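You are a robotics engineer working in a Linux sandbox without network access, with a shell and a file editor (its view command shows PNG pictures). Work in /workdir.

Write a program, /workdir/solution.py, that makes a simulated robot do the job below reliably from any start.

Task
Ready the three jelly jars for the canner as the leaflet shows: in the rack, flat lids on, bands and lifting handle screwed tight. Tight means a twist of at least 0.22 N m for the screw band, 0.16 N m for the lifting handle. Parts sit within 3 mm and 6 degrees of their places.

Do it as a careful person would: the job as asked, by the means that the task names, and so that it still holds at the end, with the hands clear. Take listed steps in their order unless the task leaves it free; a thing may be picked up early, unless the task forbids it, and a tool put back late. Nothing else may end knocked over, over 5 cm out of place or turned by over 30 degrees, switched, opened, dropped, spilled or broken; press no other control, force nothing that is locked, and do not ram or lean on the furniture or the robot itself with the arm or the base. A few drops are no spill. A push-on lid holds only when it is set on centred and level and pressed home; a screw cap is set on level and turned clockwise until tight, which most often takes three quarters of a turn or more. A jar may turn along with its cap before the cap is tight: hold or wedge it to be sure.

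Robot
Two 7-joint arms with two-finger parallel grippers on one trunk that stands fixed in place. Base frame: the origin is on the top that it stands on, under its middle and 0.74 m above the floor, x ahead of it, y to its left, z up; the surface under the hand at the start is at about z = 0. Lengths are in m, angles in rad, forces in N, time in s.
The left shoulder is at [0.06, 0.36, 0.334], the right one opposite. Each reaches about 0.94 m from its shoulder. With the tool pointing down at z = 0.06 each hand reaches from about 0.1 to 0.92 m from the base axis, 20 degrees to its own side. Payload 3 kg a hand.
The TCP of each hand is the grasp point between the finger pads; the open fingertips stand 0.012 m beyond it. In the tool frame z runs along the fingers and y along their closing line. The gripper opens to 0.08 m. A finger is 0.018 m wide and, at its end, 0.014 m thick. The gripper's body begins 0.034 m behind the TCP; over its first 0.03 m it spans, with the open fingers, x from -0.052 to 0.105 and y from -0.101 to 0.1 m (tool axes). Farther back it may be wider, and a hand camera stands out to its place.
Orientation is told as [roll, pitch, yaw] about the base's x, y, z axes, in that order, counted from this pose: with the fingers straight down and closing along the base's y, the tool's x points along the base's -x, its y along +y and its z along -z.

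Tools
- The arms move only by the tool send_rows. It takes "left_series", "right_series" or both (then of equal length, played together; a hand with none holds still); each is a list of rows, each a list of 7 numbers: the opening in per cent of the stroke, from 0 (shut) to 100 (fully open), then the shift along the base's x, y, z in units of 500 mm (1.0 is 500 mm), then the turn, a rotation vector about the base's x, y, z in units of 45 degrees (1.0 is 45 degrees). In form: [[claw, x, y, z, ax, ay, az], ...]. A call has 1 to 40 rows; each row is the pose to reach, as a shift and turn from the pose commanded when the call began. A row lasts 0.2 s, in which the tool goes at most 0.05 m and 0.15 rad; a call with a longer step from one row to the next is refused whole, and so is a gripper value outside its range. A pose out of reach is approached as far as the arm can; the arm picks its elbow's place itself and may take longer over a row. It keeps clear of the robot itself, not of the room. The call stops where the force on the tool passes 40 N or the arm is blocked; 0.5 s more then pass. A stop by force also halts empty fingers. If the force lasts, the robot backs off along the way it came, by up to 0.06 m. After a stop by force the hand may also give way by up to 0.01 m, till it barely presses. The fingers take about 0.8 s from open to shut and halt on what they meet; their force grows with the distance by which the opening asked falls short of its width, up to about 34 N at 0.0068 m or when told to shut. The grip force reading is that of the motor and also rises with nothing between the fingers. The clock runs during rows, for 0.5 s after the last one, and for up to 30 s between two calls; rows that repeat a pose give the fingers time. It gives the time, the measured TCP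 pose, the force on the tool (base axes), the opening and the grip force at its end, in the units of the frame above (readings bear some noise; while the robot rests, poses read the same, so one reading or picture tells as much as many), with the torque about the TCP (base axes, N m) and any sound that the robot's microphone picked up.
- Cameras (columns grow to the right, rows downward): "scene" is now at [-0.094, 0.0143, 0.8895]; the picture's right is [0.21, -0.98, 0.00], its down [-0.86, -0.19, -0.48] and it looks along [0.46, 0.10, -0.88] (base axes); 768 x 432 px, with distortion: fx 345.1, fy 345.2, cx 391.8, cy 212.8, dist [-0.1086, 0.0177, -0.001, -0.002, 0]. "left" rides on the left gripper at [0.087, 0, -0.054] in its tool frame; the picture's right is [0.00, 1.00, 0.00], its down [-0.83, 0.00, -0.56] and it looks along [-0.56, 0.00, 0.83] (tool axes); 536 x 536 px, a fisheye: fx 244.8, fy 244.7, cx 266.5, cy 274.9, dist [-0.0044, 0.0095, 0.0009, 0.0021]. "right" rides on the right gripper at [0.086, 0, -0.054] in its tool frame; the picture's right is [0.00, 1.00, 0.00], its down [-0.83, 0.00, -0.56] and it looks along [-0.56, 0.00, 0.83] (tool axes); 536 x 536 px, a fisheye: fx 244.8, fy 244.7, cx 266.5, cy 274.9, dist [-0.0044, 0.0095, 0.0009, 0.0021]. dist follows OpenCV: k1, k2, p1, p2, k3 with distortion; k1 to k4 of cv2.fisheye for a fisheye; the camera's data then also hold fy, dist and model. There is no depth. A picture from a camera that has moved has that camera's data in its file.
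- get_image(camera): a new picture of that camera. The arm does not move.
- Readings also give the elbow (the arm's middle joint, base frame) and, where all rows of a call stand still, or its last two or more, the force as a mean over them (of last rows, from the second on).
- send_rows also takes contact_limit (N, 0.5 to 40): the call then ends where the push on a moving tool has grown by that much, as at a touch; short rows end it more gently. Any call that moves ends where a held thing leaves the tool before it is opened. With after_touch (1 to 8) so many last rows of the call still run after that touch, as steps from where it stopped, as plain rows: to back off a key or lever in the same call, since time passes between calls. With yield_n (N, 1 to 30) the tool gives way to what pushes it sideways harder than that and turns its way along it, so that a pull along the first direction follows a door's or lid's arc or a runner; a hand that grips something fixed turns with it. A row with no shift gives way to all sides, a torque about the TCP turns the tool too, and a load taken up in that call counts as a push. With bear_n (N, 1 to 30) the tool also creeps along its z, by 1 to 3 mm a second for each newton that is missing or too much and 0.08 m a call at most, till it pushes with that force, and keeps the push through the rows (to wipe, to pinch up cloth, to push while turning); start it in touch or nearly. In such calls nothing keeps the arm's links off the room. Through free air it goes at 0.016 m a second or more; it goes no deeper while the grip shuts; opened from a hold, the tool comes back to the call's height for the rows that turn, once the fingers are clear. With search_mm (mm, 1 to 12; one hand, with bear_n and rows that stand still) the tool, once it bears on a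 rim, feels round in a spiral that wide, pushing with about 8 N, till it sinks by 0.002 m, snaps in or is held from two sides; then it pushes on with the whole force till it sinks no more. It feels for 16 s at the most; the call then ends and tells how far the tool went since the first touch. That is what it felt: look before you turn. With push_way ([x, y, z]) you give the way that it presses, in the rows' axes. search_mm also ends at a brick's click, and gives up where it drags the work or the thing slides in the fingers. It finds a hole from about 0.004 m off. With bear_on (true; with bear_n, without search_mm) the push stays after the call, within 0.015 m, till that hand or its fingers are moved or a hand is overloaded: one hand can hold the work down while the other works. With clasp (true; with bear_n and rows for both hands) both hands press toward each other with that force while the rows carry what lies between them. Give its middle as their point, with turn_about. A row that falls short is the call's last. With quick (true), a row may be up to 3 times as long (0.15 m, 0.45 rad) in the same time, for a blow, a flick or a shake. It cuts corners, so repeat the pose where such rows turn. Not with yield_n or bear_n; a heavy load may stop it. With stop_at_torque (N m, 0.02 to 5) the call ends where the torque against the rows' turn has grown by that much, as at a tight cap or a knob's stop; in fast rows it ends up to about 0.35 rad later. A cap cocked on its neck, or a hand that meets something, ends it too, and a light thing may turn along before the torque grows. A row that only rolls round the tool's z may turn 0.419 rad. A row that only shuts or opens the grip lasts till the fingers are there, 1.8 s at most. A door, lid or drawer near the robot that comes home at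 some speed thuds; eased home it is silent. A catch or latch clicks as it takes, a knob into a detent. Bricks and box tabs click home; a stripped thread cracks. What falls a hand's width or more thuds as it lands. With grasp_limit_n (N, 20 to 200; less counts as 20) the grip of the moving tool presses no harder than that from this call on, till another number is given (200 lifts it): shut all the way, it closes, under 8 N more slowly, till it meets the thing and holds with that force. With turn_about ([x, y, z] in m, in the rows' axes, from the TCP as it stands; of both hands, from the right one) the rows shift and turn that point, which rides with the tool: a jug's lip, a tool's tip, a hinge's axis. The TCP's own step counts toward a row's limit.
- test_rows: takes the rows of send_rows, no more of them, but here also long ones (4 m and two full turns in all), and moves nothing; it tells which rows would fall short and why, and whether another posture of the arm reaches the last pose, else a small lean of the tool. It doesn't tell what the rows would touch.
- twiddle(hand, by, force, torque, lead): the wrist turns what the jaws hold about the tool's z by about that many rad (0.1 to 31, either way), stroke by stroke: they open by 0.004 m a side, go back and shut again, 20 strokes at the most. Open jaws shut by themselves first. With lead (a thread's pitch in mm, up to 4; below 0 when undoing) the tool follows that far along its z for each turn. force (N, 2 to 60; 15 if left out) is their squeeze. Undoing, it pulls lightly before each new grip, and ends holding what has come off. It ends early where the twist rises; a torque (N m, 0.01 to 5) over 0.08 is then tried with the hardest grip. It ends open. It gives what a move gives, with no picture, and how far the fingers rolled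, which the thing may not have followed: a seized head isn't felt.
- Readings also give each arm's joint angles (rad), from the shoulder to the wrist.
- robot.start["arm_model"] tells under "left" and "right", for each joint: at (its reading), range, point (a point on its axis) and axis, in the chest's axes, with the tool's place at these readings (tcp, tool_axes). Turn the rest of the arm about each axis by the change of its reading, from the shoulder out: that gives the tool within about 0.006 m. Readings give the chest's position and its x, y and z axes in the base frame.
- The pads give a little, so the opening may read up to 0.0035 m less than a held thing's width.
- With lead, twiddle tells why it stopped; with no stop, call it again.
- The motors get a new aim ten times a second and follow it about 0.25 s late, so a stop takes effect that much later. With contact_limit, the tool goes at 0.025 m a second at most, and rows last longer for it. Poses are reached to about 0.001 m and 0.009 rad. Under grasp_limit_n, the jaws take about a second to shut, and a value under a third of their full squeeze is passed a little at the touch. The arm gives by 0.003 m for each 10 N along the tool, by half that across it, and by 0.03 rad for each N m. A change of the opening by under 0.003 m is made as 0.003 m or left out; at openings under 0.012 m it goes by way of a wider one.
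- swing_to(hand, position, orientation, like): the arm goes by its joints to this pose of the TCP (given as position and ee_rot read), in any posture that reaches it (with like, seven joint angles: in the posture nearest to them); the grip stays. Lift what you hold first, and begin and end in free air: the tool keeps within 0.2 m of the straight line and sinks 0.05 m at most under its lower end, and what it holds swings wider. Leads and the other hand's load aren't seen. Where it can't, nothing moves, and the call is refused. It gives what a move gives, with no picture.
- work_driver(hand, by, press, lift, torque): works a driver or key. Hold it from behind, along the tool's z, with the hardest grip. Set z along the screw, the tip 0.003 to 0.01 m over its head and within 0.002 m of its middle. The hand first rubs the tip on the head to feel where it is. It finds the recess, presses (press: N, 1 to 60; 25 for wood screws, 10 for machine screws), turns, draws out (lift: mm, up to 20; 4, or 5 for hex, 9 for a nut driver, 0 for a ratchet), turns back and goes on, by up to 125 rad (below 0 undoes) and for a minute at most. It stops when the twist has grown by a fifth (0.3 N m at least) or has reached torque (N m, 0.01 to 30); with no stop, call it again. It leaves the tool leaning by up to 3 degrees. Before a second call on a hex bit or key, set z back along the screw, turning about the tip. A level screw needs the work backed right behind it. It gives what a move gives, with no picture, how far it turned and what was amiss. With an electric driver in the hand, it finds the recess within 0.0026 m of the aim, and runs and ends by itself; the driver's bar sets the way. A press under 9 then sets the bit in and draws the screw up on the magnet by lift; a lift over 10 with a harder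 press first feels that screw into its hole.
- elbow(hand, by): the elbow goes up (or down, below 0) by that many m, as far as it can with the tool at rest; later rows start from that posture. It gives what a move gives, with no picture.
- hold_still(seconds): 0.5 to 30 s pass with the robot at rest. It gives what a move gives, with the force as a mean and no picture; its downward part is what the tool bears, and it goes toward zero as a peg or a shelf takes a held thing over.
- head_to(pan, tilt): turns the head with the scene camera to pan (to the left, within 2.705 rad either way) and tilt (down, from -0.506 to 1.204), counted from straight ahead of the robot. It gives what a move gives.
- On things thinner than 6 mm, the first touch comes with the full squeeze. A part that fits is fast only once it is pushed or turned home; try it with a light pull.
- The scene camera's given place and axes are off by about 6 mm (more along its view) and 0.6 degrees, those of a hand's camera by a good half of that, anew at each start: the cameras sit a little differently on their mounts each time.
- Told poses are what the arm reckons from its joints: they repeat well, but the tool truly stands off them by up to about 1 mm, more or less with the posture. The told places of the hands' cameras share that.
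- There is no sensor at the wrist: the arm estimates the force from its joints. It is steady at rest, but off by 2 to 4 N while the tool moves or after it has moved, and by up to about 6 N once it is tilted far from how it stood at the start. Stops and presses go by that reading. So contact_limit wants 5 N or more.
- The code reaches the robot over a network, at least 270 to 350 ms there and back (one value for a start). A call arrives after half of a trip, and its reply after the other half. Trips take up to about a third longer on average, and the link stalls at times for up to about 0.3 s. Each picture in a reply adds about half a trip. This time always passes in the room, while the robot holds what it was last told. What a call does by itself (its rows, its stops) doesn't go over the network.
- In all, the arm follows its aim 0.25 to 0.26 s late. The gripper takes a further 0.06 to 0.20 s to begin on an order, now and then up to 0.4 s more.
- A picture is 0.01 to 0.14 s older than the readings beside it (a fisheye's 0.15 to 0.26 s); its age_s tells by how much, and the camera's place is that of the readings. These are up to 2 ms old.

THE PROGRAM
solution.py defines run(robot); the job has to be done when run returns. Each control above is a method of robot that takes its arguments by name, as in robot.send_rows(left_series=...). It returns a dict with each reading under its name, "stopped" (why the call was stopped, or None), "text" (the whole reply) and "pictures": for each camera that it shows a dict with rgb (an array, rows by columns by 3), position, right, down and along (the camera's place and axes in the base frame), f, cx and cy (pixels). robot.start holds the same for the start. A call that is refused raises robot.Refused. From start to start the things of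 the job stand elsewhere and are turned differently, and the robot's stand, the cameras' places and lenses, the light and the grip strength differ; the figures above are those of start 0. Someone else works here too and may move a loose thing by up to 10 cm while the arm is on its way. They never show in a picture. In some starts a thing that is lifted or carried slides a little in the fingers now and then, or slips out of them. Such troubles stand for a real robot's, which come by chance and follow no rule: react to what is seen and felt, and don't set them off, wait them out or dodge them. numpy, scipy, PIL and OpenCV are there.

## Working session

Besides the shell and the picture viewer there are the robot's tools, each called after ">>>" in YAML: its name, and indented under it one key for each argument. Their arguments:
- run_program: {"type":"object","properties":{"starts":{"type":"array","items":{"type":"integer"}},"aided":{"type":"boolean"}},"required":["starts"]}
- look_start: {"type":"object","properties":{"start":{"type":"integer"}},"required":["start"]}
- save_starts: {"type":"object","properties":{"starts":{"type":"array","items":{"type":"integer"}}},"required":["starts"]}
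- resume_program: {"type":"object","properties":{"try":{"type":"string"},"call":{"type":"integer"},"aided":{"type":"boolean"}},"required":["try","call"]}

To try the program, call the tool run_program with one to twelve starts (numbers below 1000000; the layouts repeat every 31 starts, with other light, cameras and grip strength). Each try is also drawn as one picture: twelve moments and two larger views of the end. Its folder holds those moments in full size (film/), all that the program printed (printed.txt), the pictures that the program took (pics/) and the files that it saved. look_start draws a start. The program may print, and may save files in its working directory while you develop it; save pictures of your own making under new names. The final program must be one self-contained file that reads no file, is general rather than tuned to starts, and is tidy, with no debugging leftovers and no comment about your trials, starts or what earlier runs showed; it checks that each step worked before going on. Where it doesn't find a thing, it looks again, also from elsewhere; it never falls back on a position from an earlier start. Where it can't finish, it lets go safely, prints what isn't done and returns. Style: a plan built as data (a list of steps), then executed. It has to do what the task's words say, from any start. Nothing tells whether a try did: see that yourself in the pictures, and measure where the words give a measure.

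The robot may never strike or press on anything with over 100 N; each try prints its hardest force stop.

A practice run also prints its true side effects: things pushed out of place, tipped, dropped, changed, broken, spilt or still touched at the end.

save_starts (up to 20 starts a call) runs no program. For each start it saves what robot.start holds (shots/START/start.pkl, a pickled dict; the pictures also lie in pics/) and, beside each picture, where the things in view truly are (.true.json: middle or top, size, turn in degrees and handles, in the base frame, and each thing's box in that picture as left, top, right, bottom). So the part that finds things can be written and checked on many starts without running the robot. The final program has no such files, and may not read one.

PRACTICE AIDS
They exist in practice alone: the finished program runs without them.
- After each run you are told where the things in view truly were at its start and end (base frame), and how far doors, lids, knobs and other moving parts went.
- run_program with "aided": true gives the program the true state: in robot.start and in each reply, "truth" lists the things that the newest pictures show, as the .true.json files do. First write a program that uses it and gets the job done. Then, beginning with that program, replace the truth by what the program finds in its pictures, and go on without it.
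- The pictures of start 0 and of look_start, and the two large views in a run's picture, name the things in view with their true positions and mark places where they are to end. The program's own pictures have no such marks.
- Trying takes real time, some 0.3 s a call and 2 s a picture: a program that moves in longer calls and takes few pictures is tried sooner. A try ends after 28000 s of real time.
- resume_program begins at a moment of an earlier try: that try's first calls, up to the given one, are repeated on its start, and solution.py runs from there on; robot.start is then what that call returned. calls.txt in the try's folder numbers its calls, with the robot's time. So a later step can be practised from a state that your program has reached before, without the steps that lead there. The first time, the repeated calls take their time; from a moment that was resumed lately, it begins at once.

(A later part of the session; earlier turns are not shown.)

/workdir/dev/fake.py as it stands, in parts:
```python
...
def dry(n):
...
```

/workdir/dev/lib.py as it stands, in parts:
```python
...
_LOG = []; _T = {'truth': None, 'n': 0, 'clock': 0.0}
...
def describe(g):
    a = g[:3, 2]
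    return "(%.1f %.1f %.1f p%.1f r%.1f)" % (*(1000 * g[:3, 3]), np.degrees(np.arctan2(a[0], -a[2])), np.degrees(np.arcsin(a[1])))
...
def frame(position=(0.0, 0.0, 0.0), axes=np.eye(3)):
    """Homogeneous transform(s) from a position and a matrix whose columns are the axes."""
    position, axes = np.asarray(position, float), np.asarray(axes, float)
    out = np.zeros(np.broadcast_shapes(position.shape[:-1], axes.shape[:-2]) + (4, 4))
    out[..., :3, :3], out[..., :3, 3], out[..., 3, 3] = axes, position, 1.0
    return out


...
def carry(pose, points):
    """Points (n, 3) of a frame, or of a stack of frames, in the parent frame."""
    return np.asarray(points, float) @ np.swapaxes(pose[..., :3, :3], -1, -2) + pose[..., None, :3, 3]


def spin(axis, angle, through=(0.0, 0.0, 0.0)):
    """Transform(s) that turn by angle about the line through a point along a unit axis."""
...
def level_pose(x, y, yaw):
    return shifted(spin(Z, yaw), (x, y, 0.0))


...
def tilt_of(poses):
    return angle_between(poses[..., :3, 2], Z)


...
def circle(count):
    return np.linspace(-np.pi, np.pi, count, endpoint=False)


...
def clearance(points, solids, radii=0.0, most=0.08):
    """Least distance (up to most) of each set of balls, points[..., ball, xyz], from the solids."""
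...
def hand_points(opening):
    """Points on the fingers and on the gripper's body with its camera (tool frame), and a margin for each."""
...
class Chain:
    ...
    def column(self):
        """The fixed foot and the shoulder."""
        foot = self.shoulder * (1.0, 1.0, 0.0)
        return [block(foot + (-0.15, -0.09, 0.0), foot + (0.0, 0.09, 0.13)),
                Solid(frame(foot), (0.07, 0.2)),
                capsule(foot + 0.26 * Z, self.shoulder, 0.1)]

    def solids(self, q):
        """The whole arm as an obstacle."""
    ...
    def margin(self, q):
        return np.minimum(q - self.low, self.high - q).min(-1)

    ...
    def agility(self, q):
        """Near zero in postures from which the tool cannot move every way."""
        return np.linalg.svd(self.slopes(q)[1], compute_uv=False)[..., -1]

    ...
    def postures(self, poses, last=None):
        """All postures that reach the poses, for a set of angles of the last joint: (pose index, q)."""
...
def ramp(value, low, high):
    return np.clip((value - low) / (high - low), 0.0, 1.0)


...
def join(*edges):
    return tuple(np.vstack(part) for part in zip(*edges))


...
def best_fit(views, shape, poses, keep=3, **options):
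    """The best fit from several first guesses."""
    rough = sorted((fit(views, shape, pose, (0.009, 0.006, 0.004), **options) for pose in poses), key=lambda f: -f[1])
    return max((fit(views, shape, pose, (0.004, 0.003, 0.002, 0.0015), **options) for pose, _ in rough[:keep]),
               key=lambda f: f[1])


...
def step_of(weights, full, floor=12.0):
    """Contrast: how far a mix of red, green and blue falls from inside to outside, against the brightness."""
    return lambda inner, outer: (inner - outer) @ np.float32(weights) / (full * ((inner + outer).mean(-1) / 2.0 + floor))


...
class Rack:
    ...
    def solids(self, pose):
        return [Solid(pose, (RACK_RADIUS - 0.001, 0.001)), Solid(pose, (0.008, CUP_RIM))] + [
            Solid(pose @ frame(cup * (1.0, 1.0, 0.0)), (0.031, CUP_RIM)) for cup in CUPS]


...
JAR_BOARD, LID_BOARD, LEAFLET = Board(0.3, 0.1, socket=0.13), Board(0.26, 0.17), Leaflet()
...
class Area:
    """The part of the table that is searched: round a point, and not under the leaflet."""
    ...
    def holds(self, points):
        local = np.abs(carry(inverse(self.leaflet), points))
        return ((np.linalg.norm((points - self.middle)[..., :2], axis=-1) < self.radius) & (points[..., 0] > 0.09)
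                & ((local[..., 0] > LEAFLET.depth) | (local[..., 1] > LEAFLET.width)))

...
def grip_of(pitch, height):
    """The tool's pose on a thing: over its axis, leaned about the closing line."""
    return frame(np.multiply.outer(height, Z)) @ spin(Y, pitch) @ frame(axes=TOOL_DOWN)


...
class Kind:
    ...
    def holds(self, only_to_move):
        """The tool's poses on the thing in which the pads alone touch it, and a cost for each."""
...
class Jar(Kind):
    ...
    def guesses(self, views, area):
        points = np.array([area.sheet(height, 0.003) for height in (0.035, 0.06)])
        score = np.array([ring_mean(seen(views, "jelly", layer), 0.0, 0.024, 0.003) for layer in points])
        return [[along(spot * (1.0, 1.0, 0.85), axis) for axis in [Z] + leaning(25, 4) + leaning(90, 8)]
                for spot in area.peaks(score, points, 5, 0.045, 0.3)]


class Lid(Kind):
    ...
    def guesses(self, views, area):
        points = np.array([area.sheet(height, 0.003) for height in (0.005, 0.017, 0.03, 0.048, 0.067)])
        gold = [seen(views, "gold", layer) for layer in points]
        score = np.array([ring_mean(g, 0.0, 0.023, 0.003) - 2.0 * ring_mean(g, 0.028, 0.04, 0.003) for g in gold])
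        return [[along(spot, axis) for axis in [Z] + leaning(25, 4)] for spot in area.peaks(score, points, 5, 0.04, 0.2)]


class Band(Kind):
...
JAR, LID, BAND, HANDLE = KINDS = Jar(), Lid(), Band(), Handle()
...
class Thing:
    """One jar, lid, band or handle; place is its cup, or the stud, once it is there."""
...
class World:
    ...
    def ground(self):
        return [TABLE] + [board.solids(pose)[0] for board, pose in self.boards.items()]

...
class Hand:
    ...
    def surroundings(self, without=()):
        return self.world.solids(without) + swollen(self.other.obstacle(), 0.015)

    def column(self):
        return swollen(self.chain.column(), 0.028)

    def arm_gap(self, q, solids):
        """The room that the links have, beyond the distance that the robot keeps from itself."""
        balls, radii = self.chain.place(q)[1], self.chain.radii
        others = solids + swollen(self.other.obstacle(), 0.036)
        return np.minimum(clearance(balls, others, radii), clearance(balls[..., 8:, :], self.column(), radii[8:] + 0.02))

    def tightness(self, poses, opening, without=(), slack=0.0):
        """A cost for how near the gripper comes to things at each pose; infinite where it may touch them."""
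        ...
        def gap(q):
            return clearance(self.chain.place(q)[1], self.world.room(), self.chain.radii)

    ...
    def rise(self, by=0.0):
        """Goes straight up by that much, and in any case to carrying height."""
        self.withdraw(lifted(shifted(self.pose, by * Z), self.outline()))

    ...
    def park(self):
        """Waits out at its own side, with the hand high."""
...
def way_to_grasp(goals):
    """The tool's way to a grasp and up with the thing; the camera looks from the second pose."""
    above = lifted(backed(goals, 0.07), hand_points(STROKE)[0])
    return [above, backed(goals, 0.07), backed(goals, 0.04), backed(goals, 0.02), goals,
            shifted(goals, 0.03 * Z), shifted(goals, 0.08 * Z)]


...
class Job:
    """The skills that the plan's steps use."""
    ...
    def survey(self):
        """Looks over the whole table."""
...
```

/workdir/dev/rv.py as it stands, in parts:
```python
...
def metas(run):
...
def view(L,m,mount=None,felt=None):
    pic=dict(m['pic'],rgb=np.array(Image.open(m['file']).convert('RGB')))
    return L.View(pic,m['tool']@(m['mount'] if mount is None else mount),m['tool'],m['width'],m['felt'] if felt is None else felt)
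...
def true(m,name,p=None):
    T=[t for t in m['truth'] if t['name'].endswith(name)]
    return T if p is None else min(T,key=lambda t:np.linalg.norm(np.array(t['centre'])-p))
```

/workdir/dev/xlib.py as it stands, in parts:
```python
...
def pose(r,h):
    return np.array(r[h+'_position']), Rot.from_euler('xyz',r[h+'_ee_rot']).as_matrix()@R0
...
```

```bash
cd /workdir; cat > /tmp/dry84.py <<'E'
import sys; sys.path.insert(0,'/workdir/dev')
import fake, lib as S, numpy as np, time
from lib import *
def co(job,plan):
    for hand in job.hands: hand.rise(max(0.37 - hand.pose[2, 3], 0.0)); hand.rest = hand.q
    job.survey(); w=job.world
    for h in job.hands: h.park()
    w.things=[t for t in w.things if t.kind is HANDLE]
    thing=Thing(BAND,frame((.1855,-.436,.0075)),[],1); w.things.append(thing)
    print(job.hands[1].chain.low,job.hands[1].chain.high)
    grips,c=BAND.holds(True)
    goals=((thing.pose@spin(Z,circle(24)))[None]@grips[:,None]).reshape(-1,4,4)
    tilt=np.pi-tilt_of(goals); goals=goals[tilt<1.15]
    for h in job.hands:
        t=h.tightness(goals,0.067,[thing]); g=goals[np.isfinite(t)]; print(h.side,len(goals),'tight ok',len(g))
        for k,W in enumerate(way_to_grasp(g)):
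            i,q=h.chain.postures(W); m=h.chain.margin(q); gap=h.arm_gap(q,h.surroundings([thing])) if len(q) else q[:,0]
            print('  way',k,'tight',np.isfinite(h.tightness(W,0.067,[thing])).sum(),'ik',len(set(i)),'margin',len(set(i[m>0.1])),len(set(i[m>0.06])),'gap',len(set(i[(m>0.06)&(gap>0)])),'best gap',gap[m>0.06].max(initial=-1).round(3),'best margin',m.max(initial=0).round(2))
            if k==4 and (m>0.06).any():
                ok=np.where(m>0.06)[0]
                for j in ok[np.argsort(-gap[ok])[:6]]: print('      ',q[j].round(2),gap[j].round(3),W[i[j]][:3,2].round(2),h.chain.agility(q[j]).round(3))
    return []
Job.carry_out=co
import os; os.chdir('/tmp')
S._LOG[:]=[open(f'/tmp/dry.txt','w',buffering=1)]; fake.dry(22)
E
python3 /tmp/dry84.py
```

```text
[-2.8623 -1.7279 -2.8623  0.1047 -2.8623 -0.576  -3.6477] [2.8623 1.7279 2.8623 3.0369 2.8623 3.1241 2.0769]
left 1224 tight ok 33
  way 0 tight 26 ik 8 margin 8 8 gap 1 best gap 0.001 best margin 0.46
  way 1 tight 32 ik 7 margin 7 7 gap 0 best gap -0.037 best margin 0.41
  way 2 tight 33 ik 1 margin 1 1 gap 0 best gap -0.057 best margin 0.3
  way 3 tight 33 ik 0 margin 0 0 gap 0 best gap -1.0 best margin 0.0
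  way 4 tight 33 ik 0 margin 0 0 gap 0 best gap -1.0 best margin 0.0
  way 5 tight 33 ik 0 margin 0 0 gap 0 best gap -1.0 best margin 0.0
  way 6 tight 15 ik 9 margin 9 9 gap 0 best gap -0.014 best margin 0.46
right 1224 tight ok 9
  way 0 tight 9 ik 8 margin 2 2 gap 2 best gap 0.08 best margin 0.36
  way 1 tight 9 ik 9 margin 2 5 gap 5 best gap 0.08 best margin 0.38
  way 2 tight 9 ik 9 margin 5 6 gap 6 best gap 0.057 best margin 0.34
  way 3 tight 9 ik 9 margin 9 9 gap 9 best gap 0.045 best margin 0.31
  way 4 tight 9 ik 9 margin 9 9 gap 9 best gap 0.035 best margin 0.29
       [ 2.07 -0.36 -2.73  2.86 -0.29  0.82  0.21] 0.035 [-0.64  0.37 -0.67] 0.129
       [-1.07  0.36  0.42  2.86 -0.29  0.82  0.21] 0.035 [-0.64  0.37 -0.67] 0.129
       [ 0.12  0.39 -0.51  2.86  0.34  0.83 -0.26] 0.035 [-0.64  0.37 -0.67] 0.12
       [-0.15  0.34 -0.3   2.87  0.18  0.8  -0.14] 0.034 [-0.64  0.37 -0.67] 0.145
       [-0.78  0.33  0.19  2.87 -0.13  0.79  0.09] 0.034 [-0.64  0.37 -0.67] 0.16
       [-0.46  0.32 -0.06  2.87  0.02  0.79 -0.03] 0.033 [-0.64  0.37 -0.67] 0.175
  way 5 tight 9 ik 9 margin 7 9 gap 9 best gap 0.029 best margin 0.26
  way 6 tight 5 ik 5 margin 2 5 gap 2 best gap 0.031 best margin 0.21
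```

View /workdir/runs/033_start84/film.png

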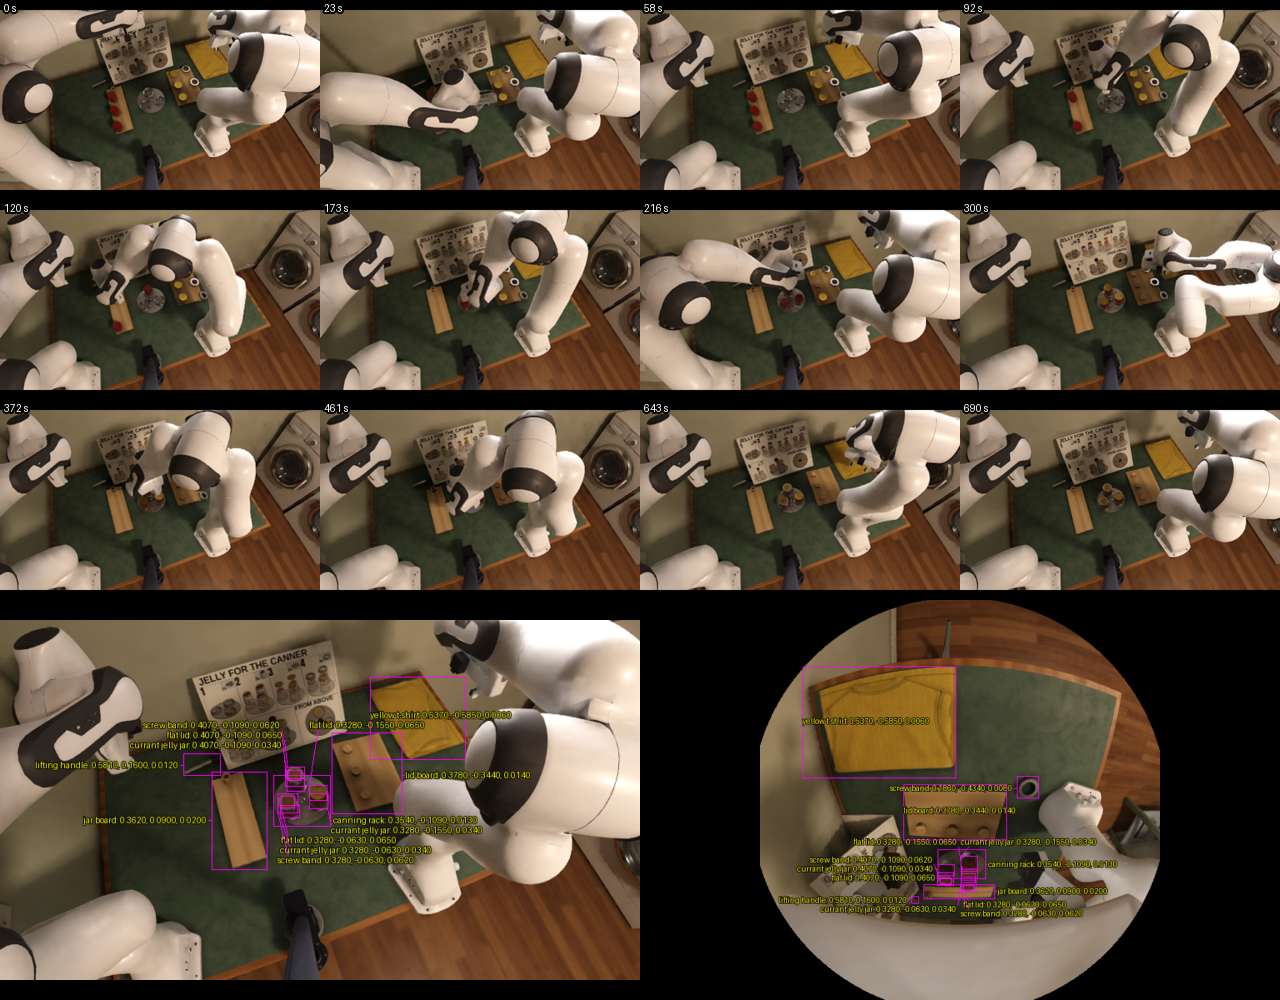

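```bash
cd /workdir; sed -n 95,128p dev/src/10_geometry.py; cat > /tmp/dry84.py <<'E'
import sys; sys.path.insert(0,'/workdir/dev')
import fake, lib as S, numpy as np, time
from lib import *
def co(job,plan):
    for hand in job.hands: hand.rise(max(0.37 - hand.pose[2, 3], 0.0)); hand.rest = hand.q
    job.survey(); w=job.world
    for h in job.hands: h.park()
    w.things=[t for t in w.things if t.kind is HANDLE]
    thing=Thing(BAND,frame((.1855,-.436,.0075)),[],1); w.things.append(thing)
    h=job.hands[1]; P,mg=hand_points(0.067)
    az=np.arctan2(-.076,.1255)
    for pitch in (-48,-40,-32,-24,-16,-8,0,8,16,24):
        g=thing.pose@spin(Z,az+np.pi)@grip_of(np.radians(pitch),0.009)
        g=g if 1 else g
        for turn in (0,np.pi):
            G=g@spin(Z,turn); pts=carry(G,P)
            i,q=h.chain.postures(G[None]); m=h.chain.margin(q); gap=h.arm_gap(q,h.surroundings([thing])) if len(q) else q[:,0]
            print(pitch,'cam',G[:3,0].round(1),'z',G[:3,2].round(2),'ground %.4f'%clearance(pts,w.ground(),mg),'col',[round(float(clearance(pts,[s],mg)),3) for s in h.column()],'margin %.2f'%m.max(initial=0),'gap %.3f'%gap[m>0.06].max(initial=-1))
    return []
Job.carry_out=co
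import os; os.chdir('/tmp')
S._LOG[:]=[open(f'/tmp/dry.txt','w',buffering=1)]; fake.dry(22)
E
python3 /tmp/dry84.py; grep -h "REFUSED" runs/03*/log.txt runs/029*/log.txt | sed 's/.*\] //' | sort | uniq -c | sort -rn | head; grep -h "itself\|own " runs/*/log.txt | grep -v "^STEP" | sed 's/.*\[.stop//' | cut -c1-250 | sort | uniq -c | sort -rn | head
```

```text
def grid(*axes):
    return np.stack(np.meshgrid(*axes, indexing="ij"), -1).reshape(-1, len(axes))


class Solid:
    """A box (three half sizes) or a cylinder along z (radius and half height), with rounded edges."""

    def __init__(self, pose, half, rounding=0.0):
        self.pose, self.half, self.rounding = pose, np.asarray(half, float), rounding
        self.bound = np.linalg.norm(self.half) + rounding

    def distance(self, points):
        local = np.abs((points - self.pose[:3, 3]) @ self.pose[:3, :3])
        if len(self.half) == 2:
            local = np.stack([np.hypot(local[..., 0], local[..., 1]), local[..., 2]], -1)
        local = local - self.half
        outside = np.sqrt(np.sum(np.maximum(local, 0.0) ** 2, -1))
        return outside + np.minimum(local.max(-1), 0.0) - self.rounding


def block(low, high):
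    low, high = np.asarray(low, float), np.asarray(high, float)
    return Solid(frame((low + high) / 2.0), (high - low) / 2.0)


def capsule(a, b, radius):
    return Solid(along((a + b) / 2.0, b - a), (0.0, np.linalg.norm(b - a) / 2.0), radius)


def swollen(solids, by):
    return [Solid(solid.pose, solid.half, solid.rounding + by) for solid in solids]


-48 cam [ 0.6 -0.3 -0.7] z [-0.64  0.38 -0.67] ground -0.0400 col [0.062, 0.038, 0.08] margin 0.29 gap 0.035
-48 cam [-0.6  0.3  0.7] z [-0.64  0.38 -0.67] ground 0.0018 col [0.048, 0.002, 0.045] margin 0.29 gap 0.035
-40 cam [ 0.7 -0.4 -0.6] z [-0.55  0.33 -0.77] ground -0.0261 col [0.062, 0.036, 0.08] margin 0.20 gap 0.008
-40 cam [-0.7  0.4  0.6] z [-0.55  0.33 -0.77] ground 0.0015 col [0.036, -0.011, 0.034] margin 0.20 gap 0.007
-32 cam [ 0.7 -0.4 -0.5] z [-0.45  0.27 -0.85] ground -0.0116 col [0.063, 0.027, 0.073] margin 0.11 gap -0.037
-32 cam [-0.7  0.4  0.5] z [-0.45  0.27 -0.85] ground 0.0016 col [0.026, -0.024, 0.026] margin 0.11 gap -0.037
-24 cam [ 0.8 -0.5 -0.4] z [-0.35  0.21 -0.91] ground 0.0019 col [0.057, 0.018, 0.062] margin 0.16 gap 0.031
-24 cam [-0.8  0.5  0.4] z [-0.35  0.21 -0.91] ground 0.0019 col [0.016, -0.035, 0.022] margin 0.16 gap 0.031
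-16 cam [ 0.8 -0.5 -0.3] z [-0.24  0.14 -0.96] ground 0.0025 col [0.05, 0.009, 0.054] margin 0.29 gap 0.015
-16 cam [-0.8  0.5  0.3] z [-0.24  0.14 -0.96] ground 0.0025 col [0.008, -0.044, 0.023] margin 0.28 gap 0.015
-8 cam [ 0.8 -0.5 -0.1] z [-0.12  0.07 -0.99] ground 0.0034 col [0.043, 0.001, 0.048] margin 0.20 gap -0.016
-8 cam [-0.8  0.5  0.1] z [-0.12  0.07 -0.99] ground 0.0034 col [0.001, -0.052, 0.028] margin 0.19 gap -0.016
0 cam [ 0.9 -0.5  0. ] z [ 0.  0. -1.] ground 0.0045 col [0.037, -0.006, 0.045] margin 0.11 gap -0.048
0 cam [-0.9  0.5  0. ] z [ 0.  0. -1.] ground 0.0045 col [-0.004, -0.058, 0.037] margin 0.11 gap -0.048
8 cam [ 0.8 -0.5  0.1] z [ 0.12 -0.07 -0.99] ground 0.0034 col [0.024, -0.019, 0.045] margin 0.02 gap -1.000
8 cam [-0.8  0.5 -0.1] z [ 0.12 -0.07 -0.99] ground 0.0034 col [-0.013, -0.068, 0.048] margin 0.02 gap -1.000
16 cam [ 0.8 -0.5  0.3] z [ 0.24 -0.14 -0.96] ground 0.0025 col [0.011, -0.031, 0.048] margin 0.00 gap -1.000
16 cam [-0.8  0.5 -0.3] z [ 0.24 -0.14 -0.96] ground 0.0025 col [-0.019, -0.076, 0.048] margin 0.00 gap -1.000
24 cam [ 0.8 -0.5  0.4] z [ 0.35 -0.21 -0.91] ground 0.0019 col [-0.001, -0.041, 0.05] margin 0.00 gap -1.000
24 cam [-0.8  0.5 -0.4] z [ 0.35 -0.21 -0.91] ground 0.0019 col [-0.024, -0.082, 0.05] margin 0.00 gap -1.000
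     32 it found no way there; nothing moved
      4 [ 1.67 -1.22 -1.49  2.86 -1.34  1.39  0.32]
      2 [-1.04  0.    0.73  2.03  1.38 -0.33 -0.04]
      2 [-0.56  0.01  0.8   2.77  1.45  0.03 -1.49]
      2 [-0.01  0.01  0.31  2.77  1.38  0.09 -1.74]
      2 [ 1.03 -1.35 -0.05  2.81 -0.44  0.92  0.89]
      2 [ 0.97 -1.38  0.2   2.69 -0.23  0.92  0.01]
      1 [-0.97  0.08  0.95  2.32  1.89 -0.42 -2.67]
      1 [-0.94  0.06  0.91  2.3   1.84 -0.39 -3.15]
      1 [-0.41 -0.07  0.52  2.57  1.65 -0.36 -3.23]
      7 TROUBLE the handle does not go down into its place 
      1 TROUBLE the lid does not go down into its place
      1 TROUBLE the left arm has no way to put the jar down 
      1 TROUBLE the left arm has no way to put the handle down 
      1 TROUBLE the jar does not go down into its place 
```

```bash
cd /workdir; cat > /tmp/dry84.py <<'E'
import sys; sys.path.insert(0,'/workdir/dev')
import fake, lib as S, numpy as np, time
from lib import *
def co(job,plan):
    for hand in job.hands: hand.rise(max(0.37 - hand.pose[2, 3], 0.0)); hand.rest = hand.q
    job.survey(); w=job.world
    for h in job.hands: h.park()
    w.things=[t for t in w.things if t.kind is HANDLE]
    thing=Thing(BAND,frame((.1855,-.436,.0075)),[],1); w.things.append(thing)
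    h=job.hands[1]; P,mg=hand_points(0.067)
    az=np.arctan2(-.076,.1255)
    print([S.describe(g) for g in BAND.holds(True)[0] if g[2,2]<-0.3])
    for pitch in (-48,-24,-16):
        G=thing.pose@spin(Z,az+np.pi)@grip_of(np.radians(pitch),0.009)@spin(Z,np.pi*(pitch<-30))
        for W in way_to_grasp(G[None]):
            i,q=h.chain.postures(W); m=h.chain.margin(q); gap=h.arm_gap(q,h.surroundings([thing])) if len(q) else q[:,0]
            print(pitch,W[0,:3,3].round(3),h.tightness(W,0.067,[thing]),'margin %.2f'%m.max(initial=0),'gap %.3f'%gap[m>0.06].max(initial=-1), q[np.argmax(np.minimum(gap*5,m))].round(2) if len(q) else '')
    return []
Job.carry_out=co
import os; os.chdir('/tmp')
S._LOG[:]=[open(f'/tmp/dry.txt','w',buffering=1)]; fake.dry(22)
E
python3 /tmp/dry84.py
```

```text
['(0.0 0.0 6.0 p72.0 r0.0)', '(0.0 0.0 9.0 p72.0 r0.0)', '(0.0 0.0 0.0 p72.0 r0.0)', '(0.0 0.0 6.0 p64.0 r0.0)', '(0.0 0.0 9.0 p64.0 r0.0)', '(0.0 0.0 0.0 p64.0 r0.0)', '(0.0 0.0 6.0 p56.0 r0.0)', '(0.0 0.0 9.0 p56.0 r0.0)', '(0.0 0.0 0.0 p56.0 r0.0)', '(0.0 0.0 6.0 p48.0 r0.0)', '(0.0 0.0 9.0 p48.0 r0.0)', '(0.0 0.0 0.0 p48.0 r0.0)', '(0.0 0.0 6.0 p40.0 r0.0)', '(0.0 0.0 9.0 p40.0 r0.0)', '(0.0 0.0 0.0 p40.0 r0.0)', '(0.0 0.0 6.0 p32.0 r0.0)', '(0.0 0.0 9.0 p32.0 r0.0)', '(0.0 0.0 0.0 p32.0 r0.0)', '(0.0 0.0 6.0 p24.0 r0.0)', '(0.0 0.0 9.0 p24.0 r0.0)', '(0.0 0.0 0.0 p24.0 r0.0)', '(0.0 0.0 6.0 p16.0 r0.0)', '(0.0 0.0 9.0 p16.0 r0.0)', '(0.0 0.0 0.0 p16.0 r0.0)', '(0.0 0.0 6.0 p8.0 r0.0)', '(0.0 0.0 9.0 p8.0 r0.0)', '(0.0 0.0 0.0 p8.0 r0.0)', '(0.0 0.0 6.0 p0.0 r0.0)', '(0.0 0.0 9.0 p0.0 r0.0)', '(0.0 0.0 0.0 p0.0 r0.0)', '(0.0 0.0 6.0 p-8.0 r0.0)', '(0.0 0.0 9.0 p-8.0 r0.0)', '(0.0 0.0 0.0 p-8.0 r0.0)', '(0.0 0.0 6.0 p-16.0 r0.0)', '(0.0 0.0 9.0 p-16.0 r0.0)', '(0.0 0.0 0.0 p-16.0 r0.0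)', '(0.0 0.0 6.0 p-24.0 r0.0)', '(0.0 0.0 9.0 p-24.0 r0.0)', '(0.0 0.0 0.0 p-24.0 r0.0)', '(0.0 0.0 6.0 p-32.0 r0.0)', '(0.0 0.0 9.0 p-32.0 r0.0)', '(0.0 0.0 0.0 p-32.0 r0.0)', '(0.0 0.0 6.0 p-40.0 r0.0)', '(0.0 0.0 9.0 p-40.0 r0.0)', '(0.0 0.0 0.0 p-40.0 r0.0)', '(0.0 0.0 6.0 p-48.0 r0.0)', '(0.0 0.0 9.0 p-48.0 r0.0)', '(0.0 0.0 0.0 p-48.0 r0.0)', '(0.0 0.0 6.0 p-56.0 r0.0)', '(0.0 0.0 9.0 p-56.0 r0.0)', '(0.0 0.0 0.0 p-56.0 r0.0)', '(0.0 0.0 6.0 p-64.0 r0.0)', '(0.0 0.0 9.0 p-64.0 r0.0)', '(0.0 0.0 0.0 p-64.0 r0.0)', '(0.0 0.0 6.0 p-72.0 r0.0)', '(0.0 0.0 9.0 p-72.0 r0.0)', '(0.0 0.0 0.0 p-72.0 r0.0)']
-48 [ 0.23  -0.463  0.1  ] [0.] margin 0.36 gap 0.080 [ 0.89 -1.3  -1.76  2.68 -0.95  1.77  0.91]
-48 [ 0.23  -0.463  0.063] [0.] margin 0.39 gap 0.080 [ 0.93 -1.33 -1.87  2.65 -1.05  1.73  0.91]
-48 [ 0.211 -0.451  0.043] [0.] margin 0.34 gap 0.057 [ 0.91 -1.32 -1.94  2.7  -1.12  1.69  0.91]
-48 [ 0.198 -0.444  0.03 ] [0.] margin 0.31 gap 0.045 [ 0.46  0.45 -0.8   2.82  0.49  0.95 -0.38]
-48 [ 0.186 -0.436  0.016] [4.301] margin 0.29 gap 0.035 [-1.08  0.36  0.42  2.86 -0.28  0.81  0.21]
-48 [ 0.186 -0.436  0.046] [3.4726] margin 0.26 gap 0.029 [ 1.5  -0.35 -2.23  2.89 -0.42  0.96  0.32]
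-48 [ 0.186 -0.436  0.096] [inf] margin 0.22 gap 0.030 [ 0.69 -1.55 -1.8   2.81 -1.09  1.98  1.02]
-24 [ 0.21  -0.451  0.1  ] [0.] margin 0.03 gap -1.000 [ 0.47 -1.49 -1.66  3.01 -1.32  1.75 -2.24]
-24 [ 0.21  -0.451  0.08 ] [0.] margin 0.04 gap -1.000 [ 0.48 -1.49 -1.75  3.   -1.41  1.73 -2.24]
-24 [ 0.199 -0.444  0.053] [0.] margin 0.05 gap -1.000 [ 2.21 -0.49 -2.67  2.62  2.77 -0.53  0.44]
-24 [ 0.192 -0.44   0.035] [0.] margin 0.10 gap 0.039 [-0.2   0.54 -0.43  2.63 -2.73 -0.47 -0.49]
-24 [ 0.186 -0.436  0.016] [0.7803] margin 0.16 gap 0.031 [-0.84  0.59  0.4   2.63  2.67 -0.42  0.56]
-24 [ 0.186 -0.436  0.046] [0.] margin 0.09 gap 0.026 [-0.16  0.5  -0.48  2.67 -2.73 -0.48 -0.49]
-24 [ 0.186 -0.436  0.096] [0.] margin 0.00 gap -1.000 
-16 [ 0.202 -0.446  0.099] [0.] margin 0.04 gap -1.000 [ 1.83 -0.27 -2.27  2.74  2.8  -0.53  0.44]
-16 [ 0.202 -0.446  0.084] [0.] margin 0.09 gap 0.013 [ 2.   -0.3  -2.44  2.73  2.79 -0.48  0.44]
-16 [ 0.195 -0.442  0.055] [0.] margin 0.18 gap 0.014 [ 2.25 -0.36 -2.69  2.73  2.79 -0.38  0.44]
-16 [ 0.19  -0.439  0.036] [0.0084] margin 0.24 gap 0.013 [ 2.3  -0.42 -2.72  2.74  2.7  -0.32  0.56]
-16 [ 0.186 -0.436  0.016] [1.3407] margin 0.29 gap 0.015 [ 2.38 -0.48 -2.77  2.74  2.61 -0.26  0.67]
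-16 [ 0.186 -0.436  0.046] [0.8343] margin 0.22 gap 0.005 [ 2.31 -0.37 -2.75  2.76  2.8  -0.34  0.44]
-16 [ 0.186 -0.436  0.096] [2.3165] margin 0.08 gap -0.009 [ 1.8  -0.24 -2.24  2.8   2.8  -0.49  0.44]
```

```bash
cd /workdir; cat > /tmp/v9.py <<'E'
import sys,glob; sys.path.insert(0,'/workdir/dev')
import lib as L, rv, numpy as np
from multiprocessing import Pool
L.log=lambda *a:None
old=L.Band.contrast
def new(inner,outer):
    pale=1.0-L.ramp(inner[...,0]/(inner[...,1]+6.0),1.3,1.5)
    return np.maximum(old(inner,outer), pale*L.step_of((0.5,-1.0,0.5),0.15)(inner,outer))
def new2(inner,outer):
    pale=1.0-L.ramp(inner[...,0]/(inner[...,1]+6.0),1.25,1.45)
    return np.maximum(old(inner,outer), pale*L.step_of((0.5,-1.0,0.5),0.1)(inner,outer))
def job(f):
    run=f.split('/')[-2]; M=rv.metas(run); ns=sorted(M); T=M[ns[13]]['truth']+M[ns[6]]['truth']
    g=lambda nm:[t for t in T if t['name'].endswith(nm)]; lp=lambda t,d:L.level_pose(*t['centre'][:2],np.radians(t['yaw']+d))
    rack,leaf=lp(g('rack')[0],90),lp(g('leaflet')[0],90); hid=L.LEAFLET.solids(leaf)+L.LID_BOARD.solids(lp(g('lid board')[0],90))
    out=run
    VV=[[rv.view(L,M[n]) for n in sel] for sel in (ns[4:7],ns[11:14])]
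    for c in (old,new,new2):
        L.Band.contrast=staticmethod(c); true={}; false=0
        for V,o in zip(VV,(1,-1)):
            area=L.Area(np.array([.35,rack[1,3]+.23*o,0]),.31,leaf,rack)
            for gs in L.BAND.guesses(V,area):
                p,s=L.best_fit(V,L.BAND,gs,hiders=hid); t=min(g('band'),key=lambda t:np.linalg.norm(p[:3,3]-t['centre'])); d=np.linalg.norm(p[:3,3]-t['centre'])
                if d<0.008: true[tuple(t['centre'])]=max(true.get(tuple(t['centre']),0),s)
                elif d>0.025: false=max(false,s)
        out+=' | '+' '.join('%.2f'%v for v in sorted(true.values()))+' F%.2f'%false
    return out
with Pool(2) as P:
    for o in P.imap(job,sorted(glob.glob('/workdir/runs/03[13]*/views.pkl'))): print(o,flush=True)
E
OMP_NUM_THREADS=1 python3 /tmp/v9.py; nproc
```

```text
031_start68 | 0.85 0.89 0.90 F0.35 | 0.86 0.89 0.90 F0.42 | 0.87 0.89 0.90 F0.43
031_start70 | 0.86 0.92 0.93 F0.37 | 0.86 0.92 0.93 F0.46 | 0.87 0.92 0.93 F0.47
031_start73 | 0.93 0.94 0.94 F0.46 | 0.93 0.94 0.94 F0.46 | 0.93 0.94 0.94 F0.47
031_start74 | 0.80 0.86 0.95 F0.28 | 0.81 0.87 0.95 F0.45 | 0.82 0.87 0.95 F0.48
031_start75 | 0.88 0.91 0.93 F0.30 | 0.88 0.91 0.93 F0.32 | 0.88 0.91 0.93 F0.35
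031_start77 | 0.72 0.76 0.78 F0.29 | 0.72 0.76 0.78 F0.30 | 0.73 0.76 0.78 F0.30
031_start78 | 0.80 0.85 0.93 F0.27 | 0.81 0.86 0.93 F0.27 | 0.82 0.87 0.93 F0.28
031_start79 | 0.83 0.87 0.91 F0.34 | 0.83 0.87 0.91 F0.44 | 0.83 0.87 0.91 F0.45
031_start81 | 0.81 0.87 0.91 F0.37 | 0.81 0.87 0.91 F0.43 | 0.82 0.87 0.91 F0.44
031_start82 | 0.93 0.93 0.93 F0.36 | 0.93 0.93 0.93 F0.45 | 0.93 0.93 0.93 F0.50
033_start112 | 0.68 0.81 0.85 F0.27 | 0.71 0.81 0.85 F0.27 | 0.74 0.81 0.85 F0.27
033_start68 | 0.86 0.87 0.88 F0.36 | 0.87 0.87 0.88 F0.42 | 0.87 0.88 0.88 F0.42
033_start70 | 0.85 0.89 0.90 F0.39 | 0.85 0.89 0.90 F0.46 | 0.86 0.89 0.90 F0.47
033_start74 | 0.78 0.86 0.94 F0.28 | 0.79 0.87 0.94 F0.44 | 0.80 0.87 0.94 F0.46
033_start83 | 0.52 0.77 0.80 F0.35 | 0.60 0.79 0.80 F0.37 | 0.65 0.80 0.80 F0.40
033_start84 | 0.56 0.75 0.76 F0.27 | 0.56 0.75 0.76 F0.32 | 0.56 0.75 0.76 F0.32
033_start85 | 0.71 0.89 0.91 F0.29 | 0.76 0.89 0.91 F0.32 | 0.79 0.89 0.91 F0.37
033_start87 | 0.74 0.77 0.86 F0.35 | 0.74 0.77 0.86 F0.36 | 0.75 0.77 0.86 F0.38
033_start88 | 0.85 0.87 0.92 F0.25 | 0.85 0.87 0.92 F0.42 | 0.85 0.87 0.92 F0.43
033_start89 | 0.78 0.88 0.91 F0.27 | 0.78 0.88 0.91 F0.28 | 0.79 0.88 0.91 F0.29
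2
```

```bash
cd /workdir; wc -l dev/src/*; cat dev/build.py; cat /tmp/ed.py
```

```text
    10 dev/src/00_head.py
    10 dev/src/05_const.py
   142 dev/src/10_geometry.py
   131 dev/src/20_arm.py
   140 dev/src/30_camera.py
   148 dev/src/32_fit.py
    99 dev/src/34_rack.py
    98 dev/src/35_table.py
   285 dev/src/36_things.py
   272 dev/src/40_world.py
   420 dev/src/50_hand.py
   594 dev/src/60_job.py
    38 dev/src/devlog.py
  2387 total
import sys,glob,re,os
# build.py out [final] [extra files...]
out=sys.argv[1]; final='final' in sys.argv[2:]
extra=[a for a in sys.argv[2:] if a.endswith('.py')]
skip=[a[1:] for a in sys.argv[2:] if a.startswith('-')]
src=''
for f in sorted(glob.glob('/workdir/dev/src/[0-9]*.py')):
    if any(os.path.basename(f).startswith(s) for s in skip): continue
    src+=open(f).read()
    if f.endswith('00_head.py') and not final: src+=open('/workdir/dev/src/devlog.py').read()
for f in extra: src+=open(f).read()
if final:
    src='\n'.join(l for l in src.split('\n') if not l.rstrip().endswith('# dev'))
    src=src.replace(' as why:',':')
open(out,'w').write(src.rstrip('\n')+'\n')
def sub(f,a,b,c=1):
    p='/workdir/dev/src/'+f; s=open(p).read(); assert a in s,(f,a); open(p,'w').write(s.replace(a,b,c))
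def between(f,a,b,new):
    p='/workdir/dev/src/'+f; s=open(p).read(); i=s.index(a); j=s.index(b,i+1) if b else len(s); open(p,'w').write(s[:i]+new+s[j:])
```

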